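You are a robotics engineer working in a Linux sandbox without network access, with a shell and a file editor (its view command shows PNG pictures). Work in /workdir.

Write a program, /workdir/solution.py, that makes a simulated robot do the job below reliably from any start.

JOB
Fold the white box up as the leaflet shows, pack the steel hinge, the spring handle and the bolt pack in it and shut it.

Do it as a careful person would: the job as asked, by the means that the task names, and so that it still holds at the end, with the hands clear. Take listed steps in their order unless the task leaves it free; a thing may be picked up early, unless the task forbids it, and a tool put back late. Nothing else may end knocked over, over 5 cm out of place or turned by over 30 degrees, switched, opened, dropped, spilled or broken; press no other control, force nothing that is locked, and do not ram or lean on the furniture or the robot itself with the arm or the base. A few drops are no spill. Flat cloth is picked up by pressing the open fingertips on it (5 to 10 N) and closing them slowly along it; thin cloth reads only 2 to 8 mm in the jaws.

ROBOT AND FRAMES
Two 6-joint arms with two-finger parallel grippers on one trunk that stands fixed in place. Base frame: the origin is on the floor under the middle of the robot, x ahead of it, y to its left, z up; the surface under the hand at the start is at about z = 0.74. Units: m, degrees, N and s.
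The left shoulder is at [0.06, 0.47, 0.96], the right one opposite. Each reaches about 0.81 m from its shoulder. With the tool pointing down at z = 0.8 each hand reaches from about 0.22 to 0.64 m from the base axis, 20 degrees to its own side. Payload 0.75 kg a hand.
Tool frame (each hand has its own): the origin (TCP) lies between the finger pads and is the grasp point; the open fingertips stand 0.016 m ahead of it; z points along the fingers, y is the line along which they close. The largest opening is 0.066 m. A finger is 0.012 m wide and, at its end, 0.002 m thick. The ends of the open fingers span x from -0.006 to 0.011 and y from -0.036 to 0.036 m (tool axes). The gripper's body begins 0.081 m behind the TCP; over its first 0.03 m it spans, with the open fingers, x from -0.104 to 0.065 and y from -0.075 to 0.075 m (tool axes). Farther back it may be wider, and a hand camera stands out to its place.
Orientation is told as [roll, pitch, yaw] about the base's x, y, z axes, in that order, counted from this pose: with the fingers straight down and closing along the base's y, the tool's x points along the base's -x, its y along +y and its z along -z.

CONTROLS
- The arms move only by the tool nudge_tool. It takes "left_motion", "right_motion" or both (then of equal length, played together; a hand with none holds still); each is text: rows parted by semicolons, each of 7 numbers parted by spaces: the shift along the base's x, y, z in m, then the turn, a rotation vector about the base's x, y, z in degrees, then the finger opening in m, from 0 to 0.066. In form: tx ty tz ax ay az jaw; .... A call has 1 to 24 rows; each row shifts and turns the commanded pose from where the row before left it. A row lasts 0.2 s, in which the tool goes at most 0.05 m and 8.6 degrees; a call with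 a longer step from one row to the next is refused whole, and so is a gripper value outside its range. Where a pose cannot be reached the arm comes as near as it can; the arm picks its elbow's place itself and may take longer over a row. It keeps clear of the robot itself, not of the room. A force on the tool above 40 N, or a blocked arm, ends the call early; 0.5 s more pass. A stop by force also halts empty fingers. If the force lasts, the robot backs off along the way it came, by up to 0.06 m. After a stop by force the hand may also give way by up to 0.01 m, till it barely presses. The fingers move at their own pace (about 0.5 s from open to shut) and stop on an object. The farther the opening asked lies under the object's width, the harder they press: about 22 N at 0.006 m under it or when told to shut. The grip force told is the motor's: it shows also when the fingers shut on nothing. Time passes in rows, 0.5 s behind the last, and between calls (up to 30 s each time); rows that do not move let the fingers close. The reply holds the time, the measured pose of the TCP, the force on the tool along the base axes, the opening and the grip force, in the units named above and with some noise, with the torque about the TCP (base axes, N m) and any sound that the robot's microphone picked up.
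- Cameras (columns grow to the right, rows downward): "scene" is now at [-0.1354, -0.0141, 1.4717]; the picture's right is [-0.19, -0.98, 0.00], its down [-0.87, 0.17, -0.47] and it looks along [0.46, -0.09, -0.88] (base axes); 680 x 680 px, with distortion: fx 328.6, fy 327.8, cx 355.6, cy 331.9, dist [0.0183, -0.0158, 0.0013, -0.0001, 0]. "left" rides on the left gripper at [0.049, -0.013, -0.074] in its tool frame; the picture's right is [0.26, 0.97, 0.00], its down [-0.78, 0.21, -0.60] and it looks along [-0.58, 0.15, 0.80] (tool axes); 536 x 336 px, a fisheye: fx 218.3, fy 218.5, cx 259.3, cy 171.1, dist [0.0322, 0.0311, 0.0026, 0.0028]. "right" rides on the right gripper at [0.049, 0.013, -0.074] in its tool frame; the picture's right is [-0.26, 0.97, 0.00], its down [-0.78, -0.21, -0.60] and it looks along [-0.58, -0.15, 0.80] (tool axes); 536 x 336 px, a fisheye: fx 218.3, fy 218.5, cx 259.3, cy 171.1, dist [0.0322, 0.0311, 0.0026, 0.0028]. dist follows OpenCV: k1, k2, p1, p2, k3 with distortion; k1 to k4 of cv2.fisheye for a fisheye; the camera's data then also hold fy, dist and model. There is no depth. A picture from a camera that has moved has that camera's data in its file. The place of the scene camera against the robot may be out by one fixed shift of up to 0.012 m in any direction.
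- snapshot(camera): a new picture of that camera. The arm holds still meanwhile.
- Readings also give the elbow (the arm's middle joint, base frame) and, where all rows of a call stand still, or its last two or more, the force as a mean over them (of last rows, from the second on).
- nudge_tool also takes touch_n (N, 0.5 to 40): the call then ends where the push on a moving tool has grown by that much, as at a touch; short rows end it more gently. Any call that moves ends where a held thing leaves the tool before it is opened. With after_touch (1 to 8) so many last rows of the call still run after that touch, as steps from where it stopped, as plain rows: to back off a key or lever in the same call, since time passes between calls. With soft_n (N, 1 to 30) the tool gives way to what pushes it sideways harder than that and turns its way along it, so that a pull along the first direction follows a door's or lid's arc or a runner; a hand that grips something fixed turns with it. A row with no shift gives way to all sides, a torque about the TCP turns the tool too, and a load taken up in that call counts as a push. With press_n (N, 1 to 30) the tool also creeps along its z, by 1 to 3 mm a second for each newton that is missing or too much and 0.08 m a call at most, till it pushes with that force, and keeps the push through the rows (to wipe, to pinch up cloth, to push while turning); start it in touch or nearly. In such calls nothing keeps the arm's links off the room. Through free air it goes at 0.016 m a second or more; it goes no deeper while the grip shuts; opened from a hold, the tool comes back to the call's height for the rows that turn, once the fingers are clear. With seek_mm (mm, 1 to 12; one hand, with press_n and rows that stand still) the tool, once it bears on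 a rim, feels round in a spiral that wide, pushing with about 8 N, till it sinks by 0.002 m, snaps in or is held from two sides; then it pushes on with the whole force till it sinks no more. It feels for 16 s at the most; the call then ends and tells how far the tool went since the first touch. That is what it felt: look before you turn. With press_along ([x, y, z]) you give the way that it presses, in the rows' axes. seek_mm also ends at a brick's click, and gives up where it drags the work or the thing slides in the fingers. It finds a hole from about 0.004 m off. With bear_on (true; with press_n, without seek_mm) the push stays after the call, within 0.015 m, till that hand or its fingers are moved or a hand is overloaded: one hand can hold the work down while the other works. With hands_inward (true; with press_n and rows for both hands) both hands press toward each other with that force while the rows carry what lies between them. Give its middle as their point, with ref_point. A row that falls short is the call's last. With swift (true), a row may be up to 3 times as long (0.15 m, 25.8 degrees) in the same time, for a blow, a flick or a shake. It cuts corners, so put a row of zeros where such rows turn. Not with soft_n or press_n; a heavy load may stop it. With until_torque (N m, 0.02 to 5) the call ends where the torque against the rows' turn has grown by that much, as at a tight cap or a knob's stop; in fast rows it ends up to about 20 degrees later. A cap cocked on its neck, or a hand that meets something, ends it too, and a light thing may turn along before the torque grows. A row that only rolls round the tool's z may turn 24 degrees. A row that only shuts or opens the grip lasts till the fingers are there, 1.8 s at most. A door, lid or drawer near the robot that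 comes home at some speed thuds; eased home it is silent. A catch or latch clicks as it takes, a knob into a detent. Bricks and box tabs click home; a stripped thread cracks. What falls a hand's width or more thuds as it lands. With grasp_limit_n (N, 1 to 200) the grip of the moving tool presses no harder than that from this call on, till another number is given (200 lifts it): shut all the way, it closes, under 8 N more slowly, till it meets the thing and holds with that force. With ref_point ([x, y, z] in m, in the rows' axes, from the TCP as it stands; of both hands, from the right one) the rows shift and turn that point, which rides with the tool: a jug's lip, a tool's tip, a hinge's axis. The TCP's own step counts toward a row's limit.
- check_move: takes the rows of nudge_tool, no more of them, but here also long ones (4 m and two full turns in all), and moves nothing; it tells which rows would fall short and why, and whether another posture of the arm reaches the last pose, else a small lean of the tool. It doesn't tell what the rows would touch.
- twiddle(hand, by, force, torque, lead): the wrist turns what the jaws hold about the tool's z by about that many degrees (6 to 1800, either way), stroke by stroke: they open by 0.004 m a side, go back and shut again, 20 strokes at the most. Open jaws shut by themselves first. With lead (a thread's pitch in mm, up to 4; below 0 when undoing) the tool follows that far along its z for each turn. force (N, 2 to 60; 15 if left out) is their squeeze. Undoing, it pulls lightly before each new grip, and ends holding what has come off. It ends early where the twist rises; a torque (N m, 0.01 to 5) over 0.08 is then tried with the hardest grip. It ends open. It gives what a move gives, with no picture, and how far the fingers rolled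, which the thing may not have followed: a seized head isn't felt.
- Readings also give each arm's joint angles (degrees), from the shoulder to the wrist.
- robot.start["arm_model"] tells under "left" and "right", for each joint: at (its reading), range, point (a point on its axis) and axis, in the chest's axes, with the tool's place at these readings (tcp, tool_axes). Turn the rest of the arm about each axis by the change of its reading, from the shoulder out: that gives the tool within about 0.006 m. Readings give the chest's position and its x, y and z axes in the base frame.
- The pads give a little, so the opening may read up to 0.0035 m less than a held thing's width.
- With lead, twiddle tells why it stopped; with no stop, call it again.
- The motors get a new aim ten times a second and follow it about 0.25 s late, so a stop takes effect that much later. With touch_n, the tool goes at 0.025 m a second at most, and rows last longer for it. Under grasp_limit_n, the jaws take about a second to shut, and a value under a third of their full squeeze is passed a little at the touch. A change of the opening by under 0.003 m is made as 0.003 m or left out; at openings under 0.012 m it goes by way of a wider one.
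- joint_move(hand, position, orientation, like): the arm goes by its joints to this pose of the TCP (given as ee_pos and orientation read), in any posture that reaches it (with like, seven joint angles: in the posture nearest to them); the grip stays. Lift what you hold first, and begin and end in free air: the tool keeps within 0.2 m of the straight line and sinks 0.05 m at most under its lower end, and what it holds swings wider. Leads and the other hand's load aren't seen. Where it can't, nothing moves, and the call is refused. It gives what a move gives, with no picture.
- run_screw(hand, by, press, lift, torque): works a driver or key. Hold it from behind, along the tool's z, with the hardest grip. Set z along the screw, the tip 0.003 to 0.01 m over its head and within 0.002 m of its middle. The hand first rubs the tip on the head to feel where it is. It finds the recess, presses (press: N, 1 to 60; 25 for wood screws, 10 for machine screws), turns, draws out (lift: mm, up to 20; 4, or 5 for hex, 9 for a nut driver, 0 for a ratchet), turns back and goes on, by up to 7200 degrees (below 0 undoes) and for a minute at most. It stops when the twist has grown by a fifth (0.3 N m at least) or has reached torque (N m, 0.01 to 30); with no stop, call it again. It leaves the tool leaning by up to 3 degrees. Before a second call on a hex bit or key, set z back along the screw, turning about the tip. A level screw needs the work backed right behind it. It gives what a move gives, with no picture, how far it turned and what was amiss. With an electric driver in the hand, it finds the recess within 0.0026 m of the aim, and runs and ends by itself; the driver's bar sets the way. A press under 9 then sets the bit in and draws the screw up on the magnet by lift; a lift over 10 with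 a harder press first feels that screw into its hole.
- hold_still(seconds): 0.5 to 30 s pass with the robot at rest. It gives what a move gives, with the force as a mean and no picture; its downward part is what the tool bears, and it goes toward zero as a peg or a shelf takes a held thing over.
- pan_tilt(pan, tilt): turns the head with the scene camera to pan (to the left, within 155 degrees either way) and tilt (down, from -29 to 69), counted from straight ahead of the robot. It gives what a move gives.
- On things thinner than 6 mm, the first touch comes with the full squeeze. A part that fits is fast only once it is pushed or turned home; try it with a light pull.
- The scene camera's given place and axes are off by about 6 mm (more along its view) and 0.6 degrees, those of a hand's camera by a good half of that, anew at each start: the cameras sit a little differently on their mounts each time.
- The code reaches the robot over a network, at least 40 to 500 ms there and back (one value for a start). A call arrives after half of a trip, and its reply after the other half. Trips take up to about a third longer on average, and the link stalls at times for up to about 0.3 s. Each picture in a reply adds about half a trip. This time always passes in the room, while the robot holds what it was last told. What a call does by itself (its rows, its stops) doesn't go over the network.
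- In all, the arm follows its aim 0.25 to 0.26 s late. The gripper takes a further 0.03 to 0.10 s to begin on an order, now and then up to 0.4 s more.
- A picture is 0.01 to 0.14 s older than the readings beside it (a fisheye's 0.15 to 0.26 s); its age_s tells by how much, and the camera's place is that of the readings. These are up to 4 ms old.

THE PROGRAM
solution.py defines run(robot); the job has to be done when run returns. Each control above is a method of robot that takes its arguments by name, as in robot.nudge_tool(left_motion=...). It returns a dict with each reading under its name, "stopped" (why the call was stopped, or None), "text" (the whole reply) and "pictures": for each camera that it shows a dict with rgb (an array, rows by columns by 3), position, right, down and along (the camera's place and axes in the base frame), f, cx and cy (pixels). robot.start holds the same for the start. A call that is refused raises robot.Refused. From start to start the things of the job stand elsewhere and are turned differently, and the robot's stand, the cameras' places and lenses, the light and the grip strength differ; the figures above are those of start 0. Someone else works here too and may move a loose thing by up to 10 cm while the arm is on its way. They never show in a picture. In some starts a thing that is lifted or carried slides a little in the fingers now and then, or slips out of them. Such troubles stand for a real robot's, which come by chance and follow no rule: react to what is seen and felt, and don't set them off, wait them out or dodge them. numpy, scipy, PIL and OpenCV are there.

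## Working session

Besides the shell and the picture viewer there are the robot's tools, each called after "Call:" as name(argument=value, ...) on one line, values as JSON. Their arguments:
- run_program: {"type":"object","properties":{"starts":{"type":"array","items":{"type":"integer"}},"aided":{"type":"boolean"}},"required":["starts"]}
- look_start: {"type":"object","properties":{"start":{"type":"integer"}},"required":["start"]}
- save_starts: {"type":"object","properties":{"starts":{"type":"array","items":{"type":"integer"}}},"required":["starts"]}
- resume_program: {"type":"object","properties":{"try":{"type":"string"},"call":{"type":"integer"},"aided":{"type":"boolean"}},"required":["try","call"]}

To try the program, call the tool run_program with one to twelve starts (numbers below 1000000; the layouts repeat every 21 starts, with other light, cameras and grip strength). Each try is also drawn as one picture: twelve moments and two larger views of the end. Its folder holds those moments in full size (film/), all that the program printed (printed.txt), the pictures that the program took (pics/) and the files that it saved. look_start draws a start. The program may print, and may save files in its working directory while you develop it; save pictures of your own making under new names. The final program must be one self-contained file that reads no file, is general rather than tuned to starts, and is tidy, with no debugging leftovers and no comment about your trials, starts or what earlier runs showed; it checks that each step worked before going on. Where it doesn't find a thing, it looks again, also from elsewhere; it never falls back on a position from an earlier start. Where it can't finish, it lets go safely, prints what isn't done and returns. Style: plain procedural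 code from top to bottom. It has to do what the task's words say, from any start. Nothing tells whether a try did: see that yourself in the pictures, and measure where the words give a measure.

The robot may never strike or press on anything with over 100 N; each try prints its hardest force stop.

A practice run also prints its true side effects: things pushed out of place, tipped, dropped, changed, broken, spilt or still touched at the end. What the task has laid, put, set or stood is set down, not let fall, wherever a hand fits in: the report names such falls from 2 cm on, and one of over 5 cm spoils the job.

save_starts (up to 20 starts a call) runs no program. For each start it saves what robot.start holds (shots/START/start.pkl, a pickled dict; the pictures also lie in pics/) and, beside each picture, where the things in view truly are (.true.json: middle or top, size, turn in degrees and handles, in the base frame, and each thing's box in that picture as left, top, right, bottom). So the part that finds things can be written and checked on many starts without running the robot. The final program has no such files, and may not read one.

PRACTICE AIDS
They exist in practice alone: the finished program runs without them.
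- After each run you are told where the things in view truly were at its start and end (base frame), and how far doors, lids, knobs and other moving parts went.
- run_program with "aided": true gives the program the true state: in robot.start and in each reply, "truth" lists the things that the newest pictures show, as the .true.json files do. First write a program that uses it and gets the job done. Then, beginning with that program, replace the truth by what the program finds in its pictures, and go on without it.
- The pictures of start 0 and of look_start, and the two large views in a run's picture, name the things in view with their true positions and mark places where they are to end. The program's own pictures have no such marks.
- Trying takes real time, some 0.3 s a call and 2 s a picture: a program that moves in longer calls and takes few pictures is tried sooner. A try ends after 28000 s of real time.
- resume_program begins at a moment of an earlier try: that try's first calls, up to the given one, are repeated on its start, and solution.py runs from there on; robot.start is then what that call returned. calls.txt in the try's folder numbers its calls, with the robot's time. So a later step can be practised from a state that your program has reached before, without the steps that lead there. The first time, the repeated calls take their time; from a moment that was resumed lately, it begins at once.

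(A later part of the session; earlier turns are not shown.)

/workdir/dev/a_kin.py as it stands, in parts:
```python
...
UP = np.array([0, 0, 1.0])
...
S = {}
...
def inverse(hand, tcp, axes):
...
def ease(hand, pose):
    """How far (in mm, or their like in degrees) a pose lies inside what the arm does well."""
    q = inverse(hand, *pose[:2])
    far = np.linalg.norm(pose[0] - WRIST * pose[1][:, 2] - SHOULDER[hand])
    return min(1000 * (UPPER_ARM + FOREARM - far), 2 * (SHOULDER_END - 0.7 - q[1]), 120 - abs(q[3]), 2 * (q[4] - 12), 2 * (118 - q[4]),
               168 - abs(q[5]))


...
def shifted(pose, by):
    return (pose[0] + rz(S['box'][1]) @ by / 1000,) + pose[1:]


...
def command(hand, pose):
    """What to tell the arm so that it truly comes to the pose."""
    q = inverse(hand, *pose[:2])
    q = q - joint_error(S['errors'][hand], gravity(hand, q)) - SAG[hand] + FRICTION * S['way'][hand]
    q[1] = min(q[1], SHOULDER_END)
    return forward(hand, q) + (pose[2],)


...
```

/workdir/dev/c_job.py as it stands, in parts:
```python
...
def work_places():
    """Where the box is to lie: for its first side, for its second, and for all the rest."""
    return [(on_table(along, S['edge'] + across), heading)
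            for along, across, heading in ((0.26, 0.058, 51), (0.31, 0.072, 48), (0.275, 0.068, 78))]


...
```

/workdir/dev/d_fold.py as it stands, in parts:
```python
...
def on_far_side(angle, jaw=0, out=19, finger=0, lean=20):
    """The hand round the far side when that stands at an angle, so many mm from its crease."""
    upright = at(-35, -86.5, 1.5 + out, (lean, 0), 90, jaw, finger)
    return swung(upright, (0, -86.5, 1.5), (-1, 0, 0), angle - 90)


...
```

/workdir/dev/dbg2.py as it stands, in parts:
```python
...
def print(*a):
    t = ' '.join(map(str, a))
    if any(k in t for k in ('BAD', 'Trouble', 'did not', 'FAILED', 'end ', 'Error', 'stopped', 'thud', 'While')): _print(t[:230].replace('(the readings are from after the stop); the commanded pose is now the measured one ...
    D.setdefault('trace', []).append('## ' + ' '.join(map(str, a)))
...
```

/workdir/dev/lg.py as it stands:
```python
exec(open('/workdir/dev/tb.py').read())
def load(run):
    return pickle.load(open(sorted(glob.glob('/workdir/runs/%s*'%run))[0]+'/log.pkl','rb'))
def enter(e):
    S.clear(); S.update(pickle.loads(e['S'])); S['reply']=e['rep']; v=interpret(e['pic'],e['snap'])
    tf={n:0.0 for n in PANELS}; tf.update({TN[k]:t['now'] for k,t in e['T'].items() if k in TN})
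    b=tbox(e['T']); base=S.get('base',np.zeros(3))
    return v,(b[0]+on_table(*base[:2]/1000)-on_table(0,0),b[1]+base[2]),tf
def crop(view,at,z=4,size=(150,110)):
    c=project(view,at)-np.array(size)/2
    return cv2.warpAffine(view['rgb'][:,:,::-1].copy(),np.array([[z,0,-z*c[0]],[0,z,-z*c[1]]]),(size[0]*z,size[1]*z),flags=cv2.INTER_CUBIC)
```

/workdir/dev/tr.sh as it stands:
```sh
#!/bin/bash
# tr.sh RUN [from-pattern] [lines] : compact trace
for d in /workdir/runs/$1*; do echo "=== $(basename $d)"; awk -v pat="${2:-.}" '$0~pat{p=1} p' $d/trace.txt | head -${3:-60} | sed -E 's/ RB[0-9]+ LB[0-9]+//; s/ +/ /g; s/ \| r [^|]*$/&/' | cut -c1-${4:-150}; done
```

```bash
cd /workdir/dev; ./tr.sh 067 . 20 170; ./tr.sh 068 . 20 170
```

```text
=== 067_start9
## == raise_far_side 139
## 140 look s -0,0,-0 LS~0 | s269 n262 a52 
## 141 look s -0,0,-0 | s269 n262 a52 
142 s269 n262 a52 | l 65,114,64 e -0,-4,3 F 0,5,2 j0 L-15 | r -38,-139,81 e -3,0,-5 F -7,4,1 j66 L20
144 s269 n262 a52 | l 64,115,14 e -1,-3,2 F 1,-1,2 j0 L-15
145 s268 n260 a53 TILT14 | l 63,111,-10 e -2,-5,4 F 1,4,4 j0 L-15
146 s268 n260 a52 TILT14 RS-2 | r -37,-91,38 e -2,-0,-4 F 2,-1,1 j66 L20
147 s269 n260 a52 TILT9 RS-2 | l 63,115,15 e -2,-3,3 F 0,-5,-3 j0 L-15
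148 s269 n260 a52 TILT9 RS-2 | l 64,114,95 e -1,-3,5 F 0,0,-4 j0 L-15
149 s266 n250 a53 LS34 | r -35,-105,18 e 0,8,1 F -8,4,7 j3 L19
151 s274 n253 a53 LS84 | r -26,-84,35 e 9,4,14 F -10,2,17 j2 L22
152 s313 n258 a50 LS83 | r -29,-86,35 e 6,2,13 F -12,2,16 j2 L21
153 s314 n257 a50 LS68 | r -28,-85,35 e 6,3,13 F 1,-0,-0 j30 L21
154 s313 n257 a50 LS65 | r -37,-95,84 e -2,-1,-7 F -0,0,-4 j30 L19
155 s313 n257 a50 LS65 | r -384,-199,243 e 0,1,3 F 3,-1,1 j66 L14
156 s313 n257 a50 LS65 | l 136,267,226 e 0,-1,6 F 1,-5,-0 j66 L2
## 157 look s -0,0,-1 LS~60 | s313 n257 a50 LS65
## end 157 s313 n257 a50 LS65 
=== 068_start19
## == raise_far_side 259
## 260 look s 0,0,-0 LS~0 | s271 n257 a61 
## 261 look s -0,0,-0 | s271 n257 a61 
262 s271 n257 a61 | l 65,113,62 e -0,-5,2 F 1,2,2 j0 L-15 | r -36,-139,83 e -1,1,-3 F -7,4,2 j66 L24
264 s271 n257 a61 | l 65,114,16 e 0,-4,4 F -0,-1,2 j0 L-15
265 s270 n256 a61 TILT12 | l 63,110,-12 e -2,-5,5 F 1,4,4 j0 L-15
266 s270 n256 a61 TILT12 | r -39,-90,36 e -4,1,-6 F 3,-3,-0 j66 L24
267 s270 n256 a61 TILT9 | l 65,114,16 e -0,-4,4 F -2,-5,-6 j0 L-15
268 s270 n256 a61 TILT9 | l 65,115,96 e -0,-3,6 F 0,-1,-4 j0 L-15
269 s267 n242 a60 LS32 | r -36,-104,20 e -1,8,2 F -10,6,10 j4 L24
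271 s281 n255 a60 LS85 | r -24,-91,38 e 10,-2,18 F -6,2,19 j2 L22
272 s311 n259 a51 LS84 | r -25,-89,38 e 10,-1,16 F -8,-1,18 j2 L22
273 s311 n259 a51 LS66 | r -32,-89,21 e 3,-1,-0 F -1,0,1 j30 L20
274 s310 n257 a51 LS66 | r -35,-94,86 e -0,1,-5 F 1,1,-4 j30 L19
275 s310 n257 a51 LS66 | r -387,-206,243 e -2,0,3 F 3,-1,1 j66 L14
276 s310 n257 a51 LS66 | l 135,262,226 e 0,-0,6 F 1,-6,-0 j66 L2
## 277 look s -0,-0,0 LS~60 | s310 n257 a51 LS66
## end 277 s310 n257 a51 LS66 
```

```bash
cd /workdir/dev; ./mk2.py
```

```text
(no output)
```

Call:
run_program(starts=[4,8,11,18], aided=true)

```text
start 4: the program ran to its end; ended at 1060 s after 459 calls; force stops 0; side effects: none; picture: runs/069_start4/film.png
truly, at the start (base frame, m): white box middle [0.332, -0.27, 0.741], turned 110.0 degrees; steel hinge middle [0.505, 0.082, 0.749], turned -147.0 degrees; white box inside top [0.33, -0.271, 0.743], turned 110.0 degrees; spring handle middle [0.381, 0.016, 0.752], turned -164.0 degrees; bolt pack middle [0.503, -0.056, 0.75], turned -135.0 degrees; white box right front ear middle [0.395, -0.128, 0.741], turned to -0.0 degrees (shut 90.0, open 0.0); white box right side middle [0.294, -0.164, 0.741], turned to -0.0 degrees (shut 90.0, open 0.0); white box left side middle [0.37, -0.377, 0.741], turned to -0.0 degrees (shut 90.0, open 0.0); white box left back ear middle [0.269, -0.413, 0.741], turned to 0.0 degrees (shut 90.0, open 0.0); white box back wall middle [0.23, -0.307, 0.741], turned to -0.0 degrees (shut 90.0, open 0.0); leaflet middle [0.481, -0.535, 0.873], turned -131.0 degrees; white box left front ear middle [0.471, -0.34, 0.741], turned to -0.0 degrees (shut 90.0, open 0.0); white box front wall middle [0.434, -0.234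, 0.741], turned to -0.0 degrees (shut 90.0, open 0.0); white box wall top middle [0.462, -0.224, 0.741], turned to -0.0 degrees (shut 90.0, open 0.0); white box inner wall middle [0.49, -0.214, 0.741], turned to -0.0 degrees (shut 90.0, open 0.0); white box right back ear middle [0.193, -0.2, 0.741], turned to 0.0 degrees (shut 90.0, open 0.0)
truly, at the end (base frame, m): steel hinge middle [0.441, 0.035, 0.752], turned 77.0 degrees; bolt pack middle [0.378, 0.047, 0.753], turned -103.0 degrees; leaflet middle [0.481, -0.535, 0.873], turned -131.0 degrees; white box right front ear middle [0.364, 0.11, 0.768], turned to 89.6 degrees (shut 90.0, open 0.0); white box wall top middle [0.42, 0.097, 0.795], turned to 83.9 degrees (shut 90.0, open 0.0); white box front wall middle [0.421, 0.1, 0.768], turned to 89.5 degrees (shut 90.0, open 0.0); white box inner wall middle [0.419, 0.093, 0.769], turned to 95.3 degrees (shut 90.0, open 0.0); white box right lid wing middle [0.321, 0.038, 0.774], turned to 87.9 degrees (shut 90.0, open 0.0); white box right side middle [0.317, 0.041, 0.768], turned to 89.2 degrees (shut 90.0, open 0.0); white box lid middle [0.4, 0.015, 0.794], turned to 90.4 degrees (shut 90.0, open 0.0); white box back wall middle [0.382, -0.059, 0.768], turned to 89.8 degrees (shut 90.0, open 0.0); white box left side middle [0.486, 0.0, 0.768], turned to 89.3 degrees (shut 90.0, open 0.0)
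truly, parts that move: white box right front ear turns from 90 (shut) to 0 (open) degrees: -0 at the start, -13.4 to 137.4 on the way, 89.6 at the end; white box right side turns from 90 (shut) to 0 (open) degrees: -0 at the start, -2 to 141.1 on the way, 89.2 at the end; white box left side turns from 90 (shut) to 0 (open) degrees: -0 at the start, -0 to 137.8 on the way, 89.3 at the end; white box left back ear turns from 90 (shut) to 0 (open) degrees: 0 at the start, -6.5 to 142.5 on the way, 89.6 at the end; white box back wall turns from 90 (shut) to 0 (open) degrees: -0 at the start, -0.4 to 90.5 on the way, 89.8 at the end; white box left front ear turns from 90 (shut) to 0 (open) degrees: -0 at the start, -6.5 to 143.8 on the way, 89.6 at the end; white box front wall turns from 90 (shut) to 0 (open) degrees: -0 at the start, -0 to 90.6 on the way, 89.5 at the end; white box wall top turns from 90 (shut) to 0 (open) degrees: -0 at the start, -0 to 101.8 on the way, 83.9 at the end
Trouble while trying to raise_far_side: a pose was out of reach
329 look s -0,-1,-0 BW~40 LID~16(BAD) RW~0 LW~0 | s290 n270 a73 RS89 LS90 RF90 LF90 RB86 LB86 FW90 WT83 IW98 BW43 LID28
348 look s 1,-1,1 BW~40 LID~8 FL~0(BAD) | s285 n271 a72 RS89 LS90 RF90 LF90 RB85 LB86 FW90 WT83 IW97 BW40 LID11 LW61 RW59 FL-13
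360 look s 1,-1,0 BW~20(BAD) LID~12 FL~60 | s286 n270 a72 RS89 LS90 RF90 LF90 RB85 LB84 FW90 WT83 IW96 BW40 LID11 LW61 RW59 FL54
361 look s 1,-1,0 BW~20(BAD) LID~12 | s286 n270 a72 RS89 LS90 RF90 LF90 RB85 LB84 FW90 WT83 IW96 BW40 LID11 LW61 RW59 FL54
452 look s 0,-1,0 BW~84 LID~87 FL~66(BAD) | s298 n270 a76 RS89 LS89 RF90 LF90 RB90 LB90 FW90 WT84 IW95 BW90 LID85 LW88 RW88 FL94
459 look s 0,-1,0 BW~84 LID~93 FL~54(BAD) | s298 n270 a76 RS89 LS89 RF90 LF90 RB90 LB90 FW90 WT84 IW95 BW90 LID90 LW88 RW88 FL94
end 459 s298 n270 a76 RS89 LS89 RF90 LF90 RB90 LB90 FW90 WT84 IW95 BW90 LID90 LW88 RW88 FL94 click, click

start 8: the program ran to its end; ended at 1046 s after 463 calls; force stops 0; side effects: none; picture: runs/069_start8/film.png
truly, at the start (base frame, m): white box middle [0.338, -0.276, 0.741], turned 103.0 degrees; steel hinge middle [0.517, 0.076, 0.749], turned -129.0 degrees; white box inside top [0.336, -0.276, 0.743], turned 103.0 degrees; spring handle middle [0.555, -0.022, 0.752], turned -148.0 degrees; bolt pack middle [0.608, -0.114, 0.75], turned -102.0 degrees; white box left side middle [0.362, -0.386, 0.741], turned to -0.0 degrees (shut 90.0, open 0.0); white box left back ear middle [0.257, -0.41, 0.741], turned to 0.0 degrees (shut 90.0, open 0.0); white box right side middle [0.313, -0.165, 0.741], turned to -0.0 degrees (shut 90.0, open 0.0); white box left front ear middle [0.467, -0.363, 0.741], turned to -0.0 degrees (shut 90.0, open 0.0); white box back wall middle [0.232, -0.3, 0.741], turned to -0.0 degrees (shut 90.0, open 0.0); leaflet middle [0.614, -0.398, 0.873], turned -128.0 degrees; white box front wall middle [0.443, -0.252, 0.741], turned to -0.0 degrees (shut 90.0, open 0.0); white box right front ear middle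 [0.418, -0.142, 0.741], turned to -0.0 degrees (shut 90.0, open 0.0); white box right back ear middle [0.208, -0.189, 0.741], turned to 0.0 degrees (shut 90.0, open 0.0); white box wall top middle [0.473, -0.246, 0.741], turned to -0.0 degrees (shut 90.0, open 0.0); white box inner wall middle [0.501, -0.239, 0.741], turned to -0.0 degrees (shut 90.0, open 0.0)
truly, at the end (base frame, m): white box middle [0.402, 0.04, 0.741], turned 164.0 degrees; steel hinge middle [0.443, 0.056, 0.752], turned -107.0 degrees; spring handle middle [0.405, 0.001, 0.755], turned 165.0 degrees; bolt pack middle [0.379, 0.07, 0.753], turned -100.0 degrees; white box wall top middle [0.424, 0.115, 0.795], turned to 82.4 degrees (shut 90.0, open 0.0); white box front wall middle [0.425, 0.118, 0.768], turned to 89.5 degrees (shut 90.0, open 0.0); white box inner wall middle [0.423, 0.112, 0.769], turned to 96.8 degrees (shut 90.0, open 0.0); white box right side middle [0.319, 0.064, 0.768], turned to 89.5 degrees (shut 90.0, open 0.0); white box right lid wing middle [0.322, 0.061, 0.771], turned to 88.0 degrees (shut 90.0, open 0.0); white box lid middle [0.401, 0.036, 0.791], turned to 92.1 degrees (shut 90.0, open 0.0); leaflet middle [0.614, -0.398, 0.873], turned -128.0 degrees; white box left side middle [0.485, 0.015, 0.768], turned to 89.6 degrees (shut 90.0, open 0.0); white box back wall middle [0.379, -0.038, 0.768], turned to 90.4 degrees (shut 90.0, open 0.0)
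truly, parts that move: white box left side turns from 90 (shut) to 0 (open) degrees: -0 at the start, -0 to 138.6 on the way, 89.6 at the end; white box left back ear turns from 90 (shut) to 0 (open) degrees: 0 at the start, -8.1 to 140.4 on the way, 90 at the end; white box right side turns from 90 (shut) to 0 (open) degrees: -0 at the start, -5.3 to 139.9 on the way, 89.5 at the end; white box left front ear turns from 90 (shut) to 0 (open) degrees: -0 at the start, -8.1 to 146.1 on the way, 89.6 at the end; white box back wall turns from 90 (shut) to 0 (open) degrees: -0 at the start, -0.7 to 90.5 on the way, 90.4 at the end; white box front wall turns from 90 (shut) to 0 (open) degrees: -0 at the start, -0.1 to 91 on the way, 89.5 at the end; white box right front ear turns from 90 (shut) to 0 (open) degrees: -0 at the start, -10.8 to 138.9 on the way, 89.6 at the end; white box right back ear turns from 90 (shut) to 0 (open) degrees: 0 at the start, -10.8 to 142.7 on the way, 90 at the end
300 look s 1,-1,-1 BW~40 LID~16(BAD) RW~0 LW~0 | s292 n265 a72 RS90 LS89 RF90 LF90 RB86 LB86 FW90 WT82 IW99 BW43 LID27
319 look s 2,-1,0 BW~40 LID~12 FL~0(BAD) | s288 n265 a71 RS89 LS89 RF90 LF90 RB86 LB85 FW90 WT82 IW98 BW41 LID11 LW60 RW60 FL-13
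331 look s 1,-1,-0 BW~20(BAD) LID~20 FL~56 | s288 n265 a71 RS89 LS89 RF90 LF90 RB86 LB83 FW90 WT82 IW97 BW41 LID11 LW60 RW60 FL54
332 look s 1,-1,-0 BW~20(BAD) LID~20 | s288 n265 a71 RS89 LS89 RF90 LF90 RB86 LB83 FW90 WT82 IW97 BW41 LID11 LW60 RW60 FL54
   !! 371 ['right hand out of reach, approached as far as the arm can: row 4 (row 4: joint 2 at its end (1 is at the shoulder); short by 0.0 m and 0.0 degrees)']
Trouble while trying to pack: a pose was out of reach
421 look s -0,-1,-1 BW~84 LID~69 FL~40(BAD) | s291 n269 a75 RS89 LS89 RF90 LF90 RB90 LB90 FW90 WT82 IW97 BW90 LID63 LW87 RW87 FL54
436 look s 0,-1,-1 BW~84 LID~87 FL~66(BAD) | s300 n264 a75 RS89 LS89 RF90 LF90 RB90 LB90 FW90 WT82 IW97 BW90 LID85 LW87 RW88 FL94
It did not yet work to tuck_flap.
441 look s 0,-1,-0 BW~84 LID~87 FL~66(BAD) | s300 n264 a75 RS89 LS89 RF90 LF90 RB90 LB90 FW90 WT82 IW97 BW90 LID85 LW87 RW88 FL94
456 look s -1,-1,-0 BW~84 LID~93 FL~54(BAD) | s313 n256 a74 RS90 LS90 RF90 LF90 RB90 LB90 FW90 WT82 IW97 BW90 LID92 LW87 RW88 FL94
463 look s -0,-1,-1 BW~88 LID~90 FL~54(BAD) | s313 n256 a74 RS90 LS90 RF90 LF90 RB90 LB90 FW90 WT82 IW97 BW90 LID92 LW87 RW88 FL94
end 463 s313 n256 a74 RS90 LS90 RF90 LF90 RB90 LB90 FW90 WT82 IW97 BW90 LID92 LW87 RW88 FL94 click, click

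start 11: the program ran to its end; ended at 943 s after 429 calls; force stops 0; side effects: none; picture: runs/069_start11/film.png
truly, at the start (base frame, m): white box middle [0.403, -0.241, 0.741], turned 127.0 degrees; steel hinge middle [0.481, 0.034, 0.749], turned -133.0 degrees; white box inside top [0.402, -0.242, 0.743], turned 127.0 degrees; spring handle middle [0.573, 0.019, 0.752], turned -152.0 degrees; bolt pack middle [0.631, -0.068, 0.75], turned -112.0 degrees; white box left back ear middle [0.385, -0.396, 0.741], turned to 0.0 degrees (shut 90.0, open 0.0); white box left side middle [0.471, -0.332, 0.741], turned to -0.0 degrees (shut 90.0, open 0.0); white box back wall middle [0.317, -0.306, 0.741], turned to -0.0 degrees (shut 90.0, open 0.0); leaflet middle [0.609, -0.446, 0.873], turned -142.0 degrees; white box right front ear middle [0.422, -0.086, 0.741], turned to -0.0 degrees (shut 90.0, open 0.0); white box left lid wing middle [0.293, -0.452, 0.741], turned to 0.0 degrees (shut 90.0, open 0.0); white box left front ear middle [0.557, -0.267, 0.741], turned to -0.0 degrees (shut 90.0, open 0.0); white box lid middle [0.234, -0.368, 0.741], turned to 0.0 degrees (shut 90.0, open 0.0); white box front wall middle [0.49, -0.176, 0.741], turned to -0.0 degrees (shut 90.0, open 0.0); white box right back ear middle [0.249, -0.215, 0.741], turned to 0.0 degrees (shut 90.0, open 0.0); white box right side middle [0.335, -0.151, 0.741], turned to -0.0 degrees (shut 90.0, open 0.0)
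truly, at the end (base frame, m): white box middle [0.405, 0.025, 0.741], turned 167.0 degrees; steel hinge middle [0.444, 0.043, 0.752], turned -103.0 degrees; white box inside top [0.405, 0.024, 0.743], turned 167.0 degrees; spring handle middle [0.39, -0.009, 0.755], turned 168.0 degrees; white box right front ear middle [0.366, 0.114, 0.768], turned to 89.6 degrees (shut 90.0, open 0.0); white box wall top middle [0.423, 0.102, 0.795], turned to 83.2 degrees (shut 90.0, open 0.0); white box front wall middle [0.423, 0.105, 0.768], turned to 89.5 degrees (shut 90.0, open 0.0); white box inner wall middle [0.422, 0.098, 0.769], turned to 96.0 degrees (shut 90.0, open 0.0); white box right lid wing middle [0.324, 0.042, 0.773], turned to 87.9 degrees (shut 90.0, open 0.0); white box right side middle [0.321, 0.044, 0.768], turned to 89.3 degrees (shut 90.0, open 0.0); leaflet middle [0.609, -0.446, 0.873], turned -142.0 degrees; white box lid middle [0.404, 0.021, 0.794], turned to 90.5 degrees (shut 90.0, open 0.0); white box back wall middle [0.388, -0.054, 0.768], turned to 89.9 degrees (shut 90.0, open 0.0); white box left side middle [0.49, 0.006, 0.768], turned to 89.4 degrees (shut 90.0, open 0.0); white box left back ear middle [0.444, -0.064, 0.768], turned to 89.6 degrees (shut 90.0, open 0.0)
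truly, parts that move: white box left back ear turns from 90 (shut) to 0 (open) degrees: 0 at the start, -7.2 to 143.3 on the way, 89.6 at the end; white box left side turns from 90 (shut) to 0 (open) degrees: -0 at the start, -0 to 138.2 on the way, 89.4 at the end; white box back wall turns from 90 (shut) to 0 (open) degrees: -0 at the start, -1 to 90.5 on the way, 89.9 at the end; white box right front ear turns from 90 (shut) to 0 (open) degrees: -0 at the start, -6.7 to 137.7 on the way, 89.6 at the end; white box left lid wing turns from 90 (shut) to 0 (open) degrees: 0 at the start, 0 to 112 on the way, 87.6 at the end; white box left front ear turns from 90 (shut) to 0 (open) degrees: -0 at the start, -7.2 to 145.9 on the way, 89.6 at the end; white box lid turns from 90 (shut) to 0 (open) degrees: 0 at the start, -0.6 to 90.5 on the way, 90.5 at the end; white box front wall turns from 90 (shut) to 0 (open) degrees: -0 at the start, -0 to 90.6 on the way, 89.5 at the end
318 look s 1,-1,1 BW~40 LID~8 FL~0(BAD) | s291 n273 a75 RS89 LS90 RF90 LF90 RB85 LB86 FW90 WT82 IW98 BW40 LID11 LW61 RW59 FL-12
330 look s 1,-1,0 BW~16(BAD) LID~16 FL~52 | s292 n272 a75 RS89 LS90 RF90 LF90 RB85 LB85 FW90 WT83 IW96 BW40 LID11 LW61 RW59 FL54
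331 look s 1,-1,0 BW~16(BAD) LID~16 | s292 n272 a75 RS89 LS90 RF90 LF90 RB85 LB85 FW90 WT83 IW96 BW40 LID11 LW61 RW59 FL54
422 look s 2,-0,1 BW~88 LID~87 FL~66(BAD) | s304 n269 a77 RS89 LS89 RF90 LF90 RB90 LB90 FW90 WT83 IW96 BW90 LID84 LW88 RW88 FL94
end 429 s304 n269 a77 RS89 LS89 RF90 LF90 RB90 LB90 FW90 WT83 IW96 BW90 LID90 LW88 RW88 FL94 click, click

start 18: the program ran to its end; ended at 896 s after 433 calls; force stops 0; side effects: none; picture: runs/069_start18/film.png
truly, at the start (base frame, m): white box middle [0.362, -0.149, 0.741], turned 135.0 degrees; steel hinge middle [0.443, 0.084, 0.749], turned -148.0 degrees; white box inside top [0.361, -0.15, 0.743], turned 135.0 degrees; spring handle middle [0.587, 0.113, 0.752], turned -171.0 degrees; bolt pack middle [0.646, -0.122, 0.75], turned -166.0 degrees; white box left side middle [0.443, -0.229, 0.741], turned to -0.0 degrees (shut 90.0, open 0.0); white box back wall middle [0.286, -0.226, 0.741], turned to -0.0 degrees (shut 90.0, open 0.0); white box left back ear middle [0.367, -0.305, 0.741], turned to 0.0 degrees (shut 90.0, open 0.0); white box right front ear middle [0.357, 0.007, 0.741], turned to -0.0 degrees (shut 90.0, open 0.0); white box front wall middle [0.438, -0.072, 0.741], turned to -0.0 degrees (shut 90.0, open 0.0); white box left front ear middle [0.518, -0.152, 0.741], turned to -0.0 degrees (shut 90.0, open 0.0); white box right side middle [0.282, -0.07, 0.741], turned to -0.0 degrees (shut 90.0, open 0.0); white box wall top middle [0.459, -0.051, 0.741], turned to -0.0 degrees (shut 90.0, open 0.0); white box right back ear middle [0.206, -0.147, 0.741], turned to 0.0 degrees (shut 90.0, open 0.0); white box inner wall middle [0.48, -0.03, 0.741], turned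 to -0.0 degrees (shut 90.0, open 0.0); white box lid middle [0.214, -0.3, 0.741], turned to 0.0 degrees (shut 90.0, open 0.0)
truly, at the end (base frame, m): white box middle [0.411, 0.026, 0.741], turned 169.0 degrees; steel hinge middle [0.448, 0.044, 0.752], turned 79.0 degrees; bolt pack middle [0.386, 0.051, 0.753], turned -101.0 degrees; white box right front ear middle [0.37, 0.114, 0.768], turned to 89.6 degrees (shut 90.0, open 0.0); white box wall top middle [0.426, 0.103, 0.795], turned to 82.0 degrees (shut 90.0, open 0.0); white box front wall middle [0.427, 0.106, 0.768], turned to 89.5 degrees (shut 90.0, open 0.0); white box inner wall middle [0.426, 0.1, 0.769], turned to 97.2 degrees (shut 90.0, open 0.0); white box right lid wing middle [0.329, 0.04, 0.774], turned to 87.9 degrees (shut 90.0, open 0.0); white box right side middle [0.326, 0.043, 0.768], turned to 89.2 degrees (shut 90.0, open 0.0); leaflet middle [0.604, -0.464, 0.873], turned -134.0 degrees; white box lid middle [0.41, 0.021, 0.794], turned to 90.8 degrees (shut 90.0, open 0.0); white box left side middle [0.496, 0.009, 0.768], turned to 89.2 degrees (shut 90.0, open 0.0); white box back wall middle [0.395, -0.054, 0.768], turned to 89.3 degrees (shut 90.0, open 0.0)
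truly, parts that move: white box left side turns from 90 (shut) to 0 (open) degrees: -0 at the start, -0 to 138.1 on the way, 89.2 at the end; white box back wall turns from 90 (shut) to 0 (open) degrees: -0 at the start, -0.4 to 90.5 on the way, 89.3 at the end; white box left back ear turns from 90 (shut) to 0 (open) degrees: 0 at the start, -7.2 to 142.5 on the way, 84.4 at the end; white box right front ear turns from 90 (shut) to 0 (open) degrees: -0 at the start, -11.3 to 135.3 on the way, 89.6 at the end; white box front wall turns from 90 (shut) to 0 (open) degrees: -0 at the start, -0 to 90.6 on the way, 89.5 at the end; white box left front ear turns from 90 (shut) to 0 (open) degrees: -0 at the start, -7.2 to 144.9 on the way, 89.6 at the end; white box right side turns from 90 (shut) to 0 (open) degrees: -0 at the start, -5.4 to 140.1 on the way, 89.2 at the end; white box wall top turns from 90 (shut) to 0 (open) degrees: -0 at the start, -0 to 100.3 on the way, 82 at the end
322 look s 1,-1,0 BW~40 LID~8 FL~0(BAD) | s295 n275 a75 RS89 LS89 RF90 LF90 RB85 LB85 FW90 WT82 IW99 BW41 LID8 LW61 RW59 FL-11
334 look s 1,-1,0 BW~20(BAD) LID~12 FL~52 | s294 n274 a75 RS89 LS89 RF90 LF90 RB85 LB84 FW90 WT82 IW98 BW41 LID8 LW61 RW59 FL53
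335 look s 1,-1,0 BW~20(BAD) LID~12 | s294 n274 a75 RS89 LS89 RF90 LF90 RB85 LB84 FW90 WT82 IW98 BW41 LID8 LW61 RW59 FL53
426 look s 3,-1,0 BW~88 LID~87 FL~66(BAD) | s309 n272 a79 RS89 LS89 RF90 LF90 RB90 LB84 FW90 WT82 IW97 BW89 LID85 LW87 RW88 FL94
end 433 s309 n272 a79 RS89 LS89 RF90 LF90 RB90 LB84 FW90 WT82 IW97 BW89 LID91 LW87 RW88 FL94 click, click
```

View /workdir/runs/069_start8/film.png

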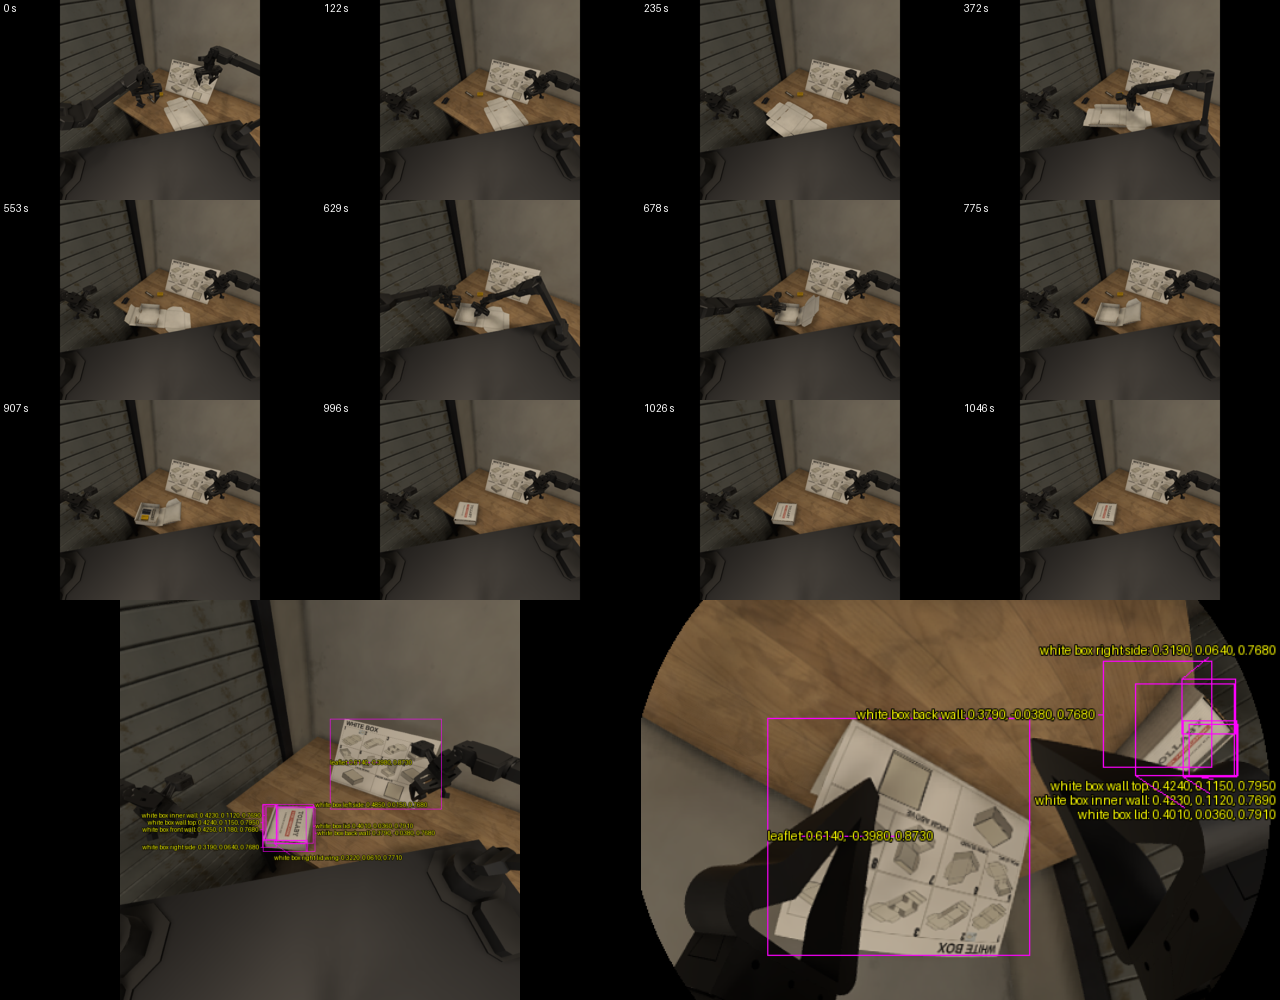

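```bash
cd /workdir/dev; ./tr.sh 069_start4 'raise_far_side' 34 170; grep -h '## ==' ../runs/069_start4/trace.txt | tr '\n' ' '; grep -h '!!' ../runs/069*/trace.txt | cut -c1-150
```

```text
=== 069_start4
## == raise_far_side 156
## 157 look s 0,-0,-0 LS~4 | s265 n264 a56 
## 158 look s -0,-1,-0 | s265 n264 a56 
159 s265 n264 a56 | l 65,115,64 e -0,-3,4 F 2,4,1 j0 L-15 | r -37,-140,81 e -2,-0,-5 F -6,4,2 j66 L20
161 s265 n264 a56 | l 64,115,15 e -1,-3,3 F 0,-1,2 j0 L-15
162 s266 n262 a57 TILT14 | l 64,110,-10 e -1,-5,4 F 1,5,4 j0 L-15
163 s266 n262 a57 TILT14 RS-2 | r -36,-91,37 e -1,-1,-5 F 1,-1,2 j66 L20
164 s265 n262 a56 TILT8 | l 64,115,16 e -1,-3,4 F -1,-6,-4 j0 L-15
165 s265 n262 a56 TILT8 | l 64,115,95 e -1,-3,4 F 0,-0,-4 j0 L-15
166 s263 n249 a56 LS34 | r -35,-104,21 e 1,8,3 F -8,6,10 j3 L20
168 s274 n260 a57 LS85 | r -24,-88,39 e 10,-0,18 F -8,2,19 j2 L22
169 s312 n261 a50 LS84 | r -26,-89,38 e 8,-1,16 F -11,-0,18 j2 L22
## !! 170 ["right hand out of reach, approached as far as the arm can: row 1 (row 1: the arm can't take that pose from this posture; short by 0.0 m and 3.0 degrees)"]
## Trouble while trying to raise_far_side: a pose was out of reach
171 s313 n260 a50 LS70 | l 3,114,115 e -0,-9,17 F 0,0,-3 j15 L-14
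172 s313 n260 a50 LS70 | l 17,128,172 e 0,-8,17 F 0,-1,-4 j15 L-14
173 s313 n260 a50 LS70 | l 17,128,173 e 0,-8,17 F -0,-1,-3 j15 L-14
175 s313 n260 a50 LS70 | l 134,261,227 e -1,-1,7 F -1,-5,-1 j66 L2
176 s313 n260 a50 LS66 | r -30,-90,25 e -4,-1,-14 F 1,0,2 j45 L23
177 s313 n260 a50 LS66 | r -55,-94,77 e -8,-0,-17 F 8,-1,-3 j45 L23
178 s313 n260 a50 LS66 | r -54,-95,89 e -7,-2,-16 F -0,-0,-4 j45 L23
180 s313 n260 a50 LS66 | r -386,-206,243 e -1,0,3 F 3,-1,0 j66 L14
## 181 look s -1,-0,-1 LS~60 | s313 n260 a50 LS66
## == raise_near_side 181
## 182 look s -1,-0,-0 RS~0 LS~60 | s313 n260 a50 LS66
183 s313 n260 a50 LS66 | l 46,138,93 e 2,-3,2 F -0,-1,2 j40 L-27 | r -26,-3,88 e -1,0,-3 F -6,-1,2 j0 L24
185 s313 n260 a50 LS66 | l 46,136,-2 e 1,-5,2 F -1,4,3 j40 L-27
186 s313 n260 a50 LS66 | r -28,-3,2 e -2,-0,-4 F -5,-1,4 j0 L23
187 s316 n260 a50 LS66 | r -24,-3,1 e 1,0,-5 F -7,-1,11 j0 L24
188 s318 n263 a49 RS139 LS66 RF-6 RB-6 | l 43,30,33 e 1,-1,6 F 1,13,10 j41 L-28
190 s319 n264 a49 RS84 LS66 | l 45,79,96 e 2,-3,4 F -1,0,-4 j40 L-27
191 s319 n264 a49 RS84 LS66 | l 43,-130,90 e 1,0,0 F -1,10,1 j0 L-25
192 s319 n264 a49 RS83 LS66 | l 43,-131,44 e 1,-0,-1 F 1,4,2 j0 L-24
193 s319 n262 a49 RS83 LS137 LF-4 LB-4 | l 44,-58,36 e 2,-9,11 F -1,3,5 j0 L-26
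## == first_survey 2 ## == clear_the_way 34 ## == tow 86 ## == second_survey 113 ## == raise_far_side 156 ## == raise_near_side 181 ## == fold_front_ears 199 ## == fold_back_ears 233 ## == crease_inner_wall 258 ## == raise_front_wall 272 ## == roll_front 285 ## == raise_back_wall 312 ## == crease_wings 328 ## == crease_flap 347 ## == pack 360 ## == tuck_wings 412 ## == tuck_flap 436 ## == press_lid 452 ##    !! 276 ['heard: click, click']
##    !! 280 ['heard: click, click']
##    !! 170 ["right hand out of reach, approached as far as the arm can: row 1 (row 1: the arm can't take that pose from this posture; short by 0.0 m
##    !! 306 ['heard: click, click']
##    !! 277 ['heard: click, click']
##    !! 371 ['right hand out of reach, approached as far as the arm can: row 4 (row 4: joint 2 at its end (1 is at the shoulder); short by 0.0 m and 
```

```bash
cd /workdir/dev; sed -n '170,172p' ../runs/069_start4/calls.txt | cut -c1-600; sed -n '371,373p' ../runs/069_start8/calls.txt | cut -c1-400; ./tr.sh 069_start8 '== pack' 62 150 | cut -d'|' -f2- | sed -E 's/s[0-9]+ n[0-9]+ a[0-9]+ RS.*//' | sed -n '1,62p'; ls ../runs/069_start4
```

```text
170 326.2 s nudge_tool
171 327.5 s nudge_tool
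172 329.7 s nudge_tool
371 855.9 s nudge_tool
372 856.9 s joint_move
373 858.0 s nudge_tool
=== 069_start8
## == pack 331
 
 l 246,-129,124 e -2,-7,1 F 2,11,-2 j66 L-1
 l 248,-138,15 e -1,-4,0 F 1,10,2 j42 L-1
 l 248,-139,7 e -1,-5,-7 F 1,8,2 j42 L-1
 l 248,-139,7 e -1,-5,-7 F 0,7,4 j17 L-1
 l 248,-136,19 e -1,-2,-16 F -1,-3,-6 j17 L-1
 l 250,-133,72 e 1,1,-7 F -0,-2,-6 j17 L-1
 l 14,-35,80 e -2,0,1 F 2,4,-3 j17 L-8
 l 14,-35,18 e -1,0,0 F -1,-1,0 j17 L-8
 l 15,-35,10 e -1,0,-7 F 1,-1,2 j18 L-8
 l 15,-35,11 e -1,0,-7 F 3,6,0 j28 L-8
 l 20,-35,130 e -1,0,-7 F -1,-1,-3 j28 L-8
 l 246,178,229 e -0,-4,9 F -1,-4,2 j66 L-3
## 348 carry steel hinge left (180, (8, 8)) to 325,288 was off -1,4
 
 r -99,-243,108 e -2,1,-3 F -5,6,0 j66 L31
 r -49,-249,9 e -3,-2,-6 F -9,8,2 j66 L31
 r -49,-249,2 e -4,-2,-13 F -8,7,5 j66 L31
 r -48,-249,2 e -2,-2,-13 F -8,8,4 j41 L31
 r -49,-247,17 e -4,0,-19 F 9,-9,-5 j41 L31
 r -48,-246,73 e -3,1,-11 F 2,-2,-4 j41 L31
 r 28,32,75 e -1,5,-9 F 11,-3,-3 j41 L23
 r 26,31,11 e -3,4,-7 F -1,0,2 j40 L23
 r 27,31,8 e -1,3,-10 F -3,1,6 j40 L24
 r 27,31,8 e -1,4,-10 F 1,-0,1 j50 L24
 r 11,27,122 e -1,-0,-12 F 4,-1,-3 j50 L23
 r -413,-42,244 e 2,1,4 F 2,-2,-0 j66 L9
## 365 carry bolt pack right (-10, (32, 24)) to 297,232 was off -4,1
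 
 r -6,-199,85 e -1,1,-7 F -5,3,2 j66 L41
 r 60,-240,10 e -3,1,-8 F -10,6,3 j48 L40
## !! 371 ['right hand out of reach, approached as far as the arm can: row 4 (row 4: joint 2 at its end (1 is at the shoulder); short by 0.0 m and 0.0
## Trouble while trying to pack: a pose was out of reach
 l 247,180,224 e 1,-2,4 F 1,-1,3 j66 L-3
 r 64,-239,8 e 3,1,3 F -10,7,3 j63 L41
 r 25,-215,38 e 3,-1,-4 F 9,-5,-4 j63 L41
 r 23,-216,105 e 1,-2,-5 F 1,0,-4 j63 L40
 r -416,-41,243 e 0,2,3 F 2,-3,1 j66 L9
 r -7,-195,83 e -3,4,-8 F -5,3,4 j66 L41
 r 60,-237,10 e -1,4,-8 F -10,7,4 j48 L40
 r 62,-238,5 e 1,3,-13 F -5,4,4 j48 L41
 r 62,-238,5 e 1,3,-13 F -10,8,6 j23 L41
 r 56,-235,7 e -5,5,-30 F 12,-8,-6 j23 L39
 r 58,-238,87 e -4,3,-19 F 4,-2,-5 j23 L39
 r -38,-26,94 e -4,1,-9 F 11,-2,-4 j23 L-1
 r -36,-25,12 e -2,2,-5 F -1,0,2 j23 L-0
 r -36,-25,7 e -2,2,-10 F -7,2,9 j23 L-0
 r -36,-25,7 e -2,2,-10 F -3,1,0 j33 L-0
 r -35,-11,118 e -1,-1,-17 F 0,0,-4 j33 L-1
 r -416,-40,244 e -1,4,3 F 3,-2,2 j66 L10
## 395 carry spring handle right (0, (52, 24)) to 268,298 was off -7,-2
## == tuck_wings 396
 
 l -73,179,166 e -1,-1,1 F 6,4,-1 j66 L4 | r -298,-24,176 e -2,1,-1 F 
 r -256,-26,81 e -1,-1,-0 F -3,3,2 j0 L51
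 r -115,-28,183 e -2,-3,-4 F -4,3,-0 j0 L51
 r -34,-26,157 e -0,-1,-3 F -5,3,2 j0 L44
 r -123,-25,168 e -1,0,0 F 5,-4,-3 j0 L45
 r -117,-89,149 e -2,0,-4 F -4,4,1 j66 L48
 r -51,-80,144 e -4,-2,-4 F -6,5,1 j66 L47
calls.txt
film
film.png
log.pkl
pics
printed.txt
solution.py
states.pkl
surveys.pkl
trace.txt
```

```bash
cd /workdir; grep -h -i 'out of reach' runs/*/printed.txt runs/*/trace.txt | cut -c1-420 | sort | uniq -c | sort -rn | head -20
```

```text
      3 Trouble while trying to clear_the_way: a pose was out of reach
      3 ## Trouble while trying to clear_the_way: a pose was out of reach
      1 left hand out of reach, approached as far as the arm can: row 3 (row 3: the arm is stretched; short by 0.008 m and 2.0 degrees)
      1 Trouble while trying to raise_far_side: a pose was out of reach
      1 Trouble while trying to pack: a pose was out of reach
      1 GO right [ 0.52067369 -0.06970167  0.843     ] None [0.4945, -0.1455, 0.8923] [-1.4, 14.5, 26.7] ['right hand out of reach, approached as far as the arm can: row 7 (row 7: the arm is stretched; short by 0.024 m and 3.0 degrees)']
      1 GO right [ 0.45499923 -0.14772004  0.833     ] None [0.4336, -0.2269, 0.8731] [1.4, -7.7, -140.3] ['right hand out of reach, approached as far as the arm can: row 15 (row 15: joint 6 at its end (1 is at the shoulder); short by 0.002 m and 3.0 degrees)']
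      1 ## Trouble while trying to raise_far_side: a pose was out of reach
      1 ## Trouble while trying to pack: a pose was out of reach
      1 ##    !! 75 ['left hand out of reach, approached as far as the arm can: row 8 (row 8: joint 2 at its end (1 is at the shoulder); short by 0.005 m and 0.0 degrees)']
      1 ##    !! 63 ['left hand out of reach, approached as far as the arm can: row 9 (row 9: joint 2 at its end (1 is at the shoulder); short by 0.011 m and 0.0 degrees)']
      1 ##    !! 51 ['left hand out of reach, approached as far as the arm can: row 9 (row 9: joint 2 at its end (1 is at the shoulder); short by 0.013 m and 0.0 degrees)']
      1 ##    !! 371 ['right hand out of reach, approached as far as the arm can: row 4 (row 4: joint 2 at its end (1 is at the shoulder); short by 0.0 m and 0.0 degrees)']
      1 ##    !! 170 ["right hand out of reach, approached as far as the arm can: row 1 (row 1: the arm can't take that pose from this posture; short by 0.0 m and 3.0 degrees)"]
      1    !! ['left hand out of reach, approached as far as the arm can: row 8 (row 8: the arm would meet the other arm; short by 0.003 m and 0.0 degrees)']
      1    !! ["left hand out of reach, approached as far as the arm can: row 7 (row 7: the arm would meet the robot's body; short by 0.012 m and 0.0 degrees)"]
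      1    !! ["left hand out of reach, approached as far as the arm can: row 4 (row 4: the arm would meet the robot's body; short by 0.005 m and 0.0 degrees)"]
      1    !! ["left hand out of reach, approached as far as the arm can: row 1 (row 1: the arm would meet the robot's body; short by 0.012 m and 4.0 degrees)"]
      1    !! 75 ['left hand out of reach, approached as far as the arm can: row 8 (row 8: joint 2 at its end (1 is at the shoulder); short by 0.005 m and 0.0 degrees)']
      1    !! 63 ['left hand out of reach, approached as far as the arm can: row 9 (row 9: joint 2 at its end (1 is at the shoulder); short by 0.011 m and 0.0 degrees)']
```

```bash
cd /workdir/dev; cat > t22.py <<'EOF'
exec(open('lg.py').read())
L=load('069_start4'); e=[e for e in L if e['n']==158][0]; enter(e); S['way']={'right':np.zeros(6)}
S['edge']=S['edge']
for box in (work_places()[1],):
    S['box']=box
    for p in (shifted(on_far_side(85),UP),on_far_side(85,30,90),on_far_side(135),on_far_side(65)):
        c=command('right',p); print(inverse('right',*p[:2]),inverse('right',*c[:2]),ease('right',p))
print(S['errors']['right'])
st=pickle.load(open('/workdir/shots/0/start.pkl','rb')); print([(j['range']) for j in st['arm_model']['right']['joints']] if 'joints' in st['arm_model']['right'] else st['arm_model']['right'])
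EOF
python3 t22.py
```

```text
[45.16 43.72 81.2   9.76 35.64 -8.92] [45.4  42.58 80.94  8.57 36.29 -8.29] 47.284003984340345
[44.45 36.69 79.29  8.44 44.57 -7.67] [44.68 35.56 79.1   7.24 45.22 -7.03] 64.62863567497277
[ 65.    55.34  72.21 -58.77  59.32  43.76] [ 65.24  54.18  71.9  -59.7   59.96  44.4 ] 27.323774544065373
[ 36.7   47.67  78.01  40.13  45.09 -33.49] [ 36.94  46.53  77.74  38.83  45.73 -32.85] 42.653058728276406
[-0.24 -0.11  0.7   1.16 -0.75 -0.64  0.05 -0.21 -0.56 -0.02  0.25  0.09 -0.04  4.16  2.32 -4.24]
{'at': [20.58, 9.92, 0.0, 85.78, 0.1, 85.14, 20.35], 'range': [[-175.0, 175.0], [-104.0, 70.0], [0.0, 0.0], [2.0, 178.0], [-175.0, 175.0], [-105.0, 126.0], [-175.0, 175.0]], 'point': [[0.06, -0.47, -0.0481], [0.06, -0.47, 0.0], [0.06, -0.47, 0.0], [0.1633, -0.4312, 0.2853], [0.3496, -0.3613, 0.2654], [0.4428, -0.3263, 0.2555], [0.4413, -0.3266, 0.1507]], 'axis': [[0.0, 0.0, 1.0], [-0.3515, 0.9362, 0.0], [0.0, 0.0, 0.0], [-0.3515, 0.9362, 0.0], [0.9316, 0.3498, -0.0993], [-0.3514, 0.9362, 0.0018], [-0.0143, -0.0034, -0.9999]], 'slides': [False, False, False, False, False, False, False], 'tcp': [0.44, -0.327, 0.0558], 'tool_axes': [[-0.9999, -0.0031, 0.0135], [-0.0031, 1.0, -0.0034], [-0.0135, -0.0034, -0.9999]]}
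```

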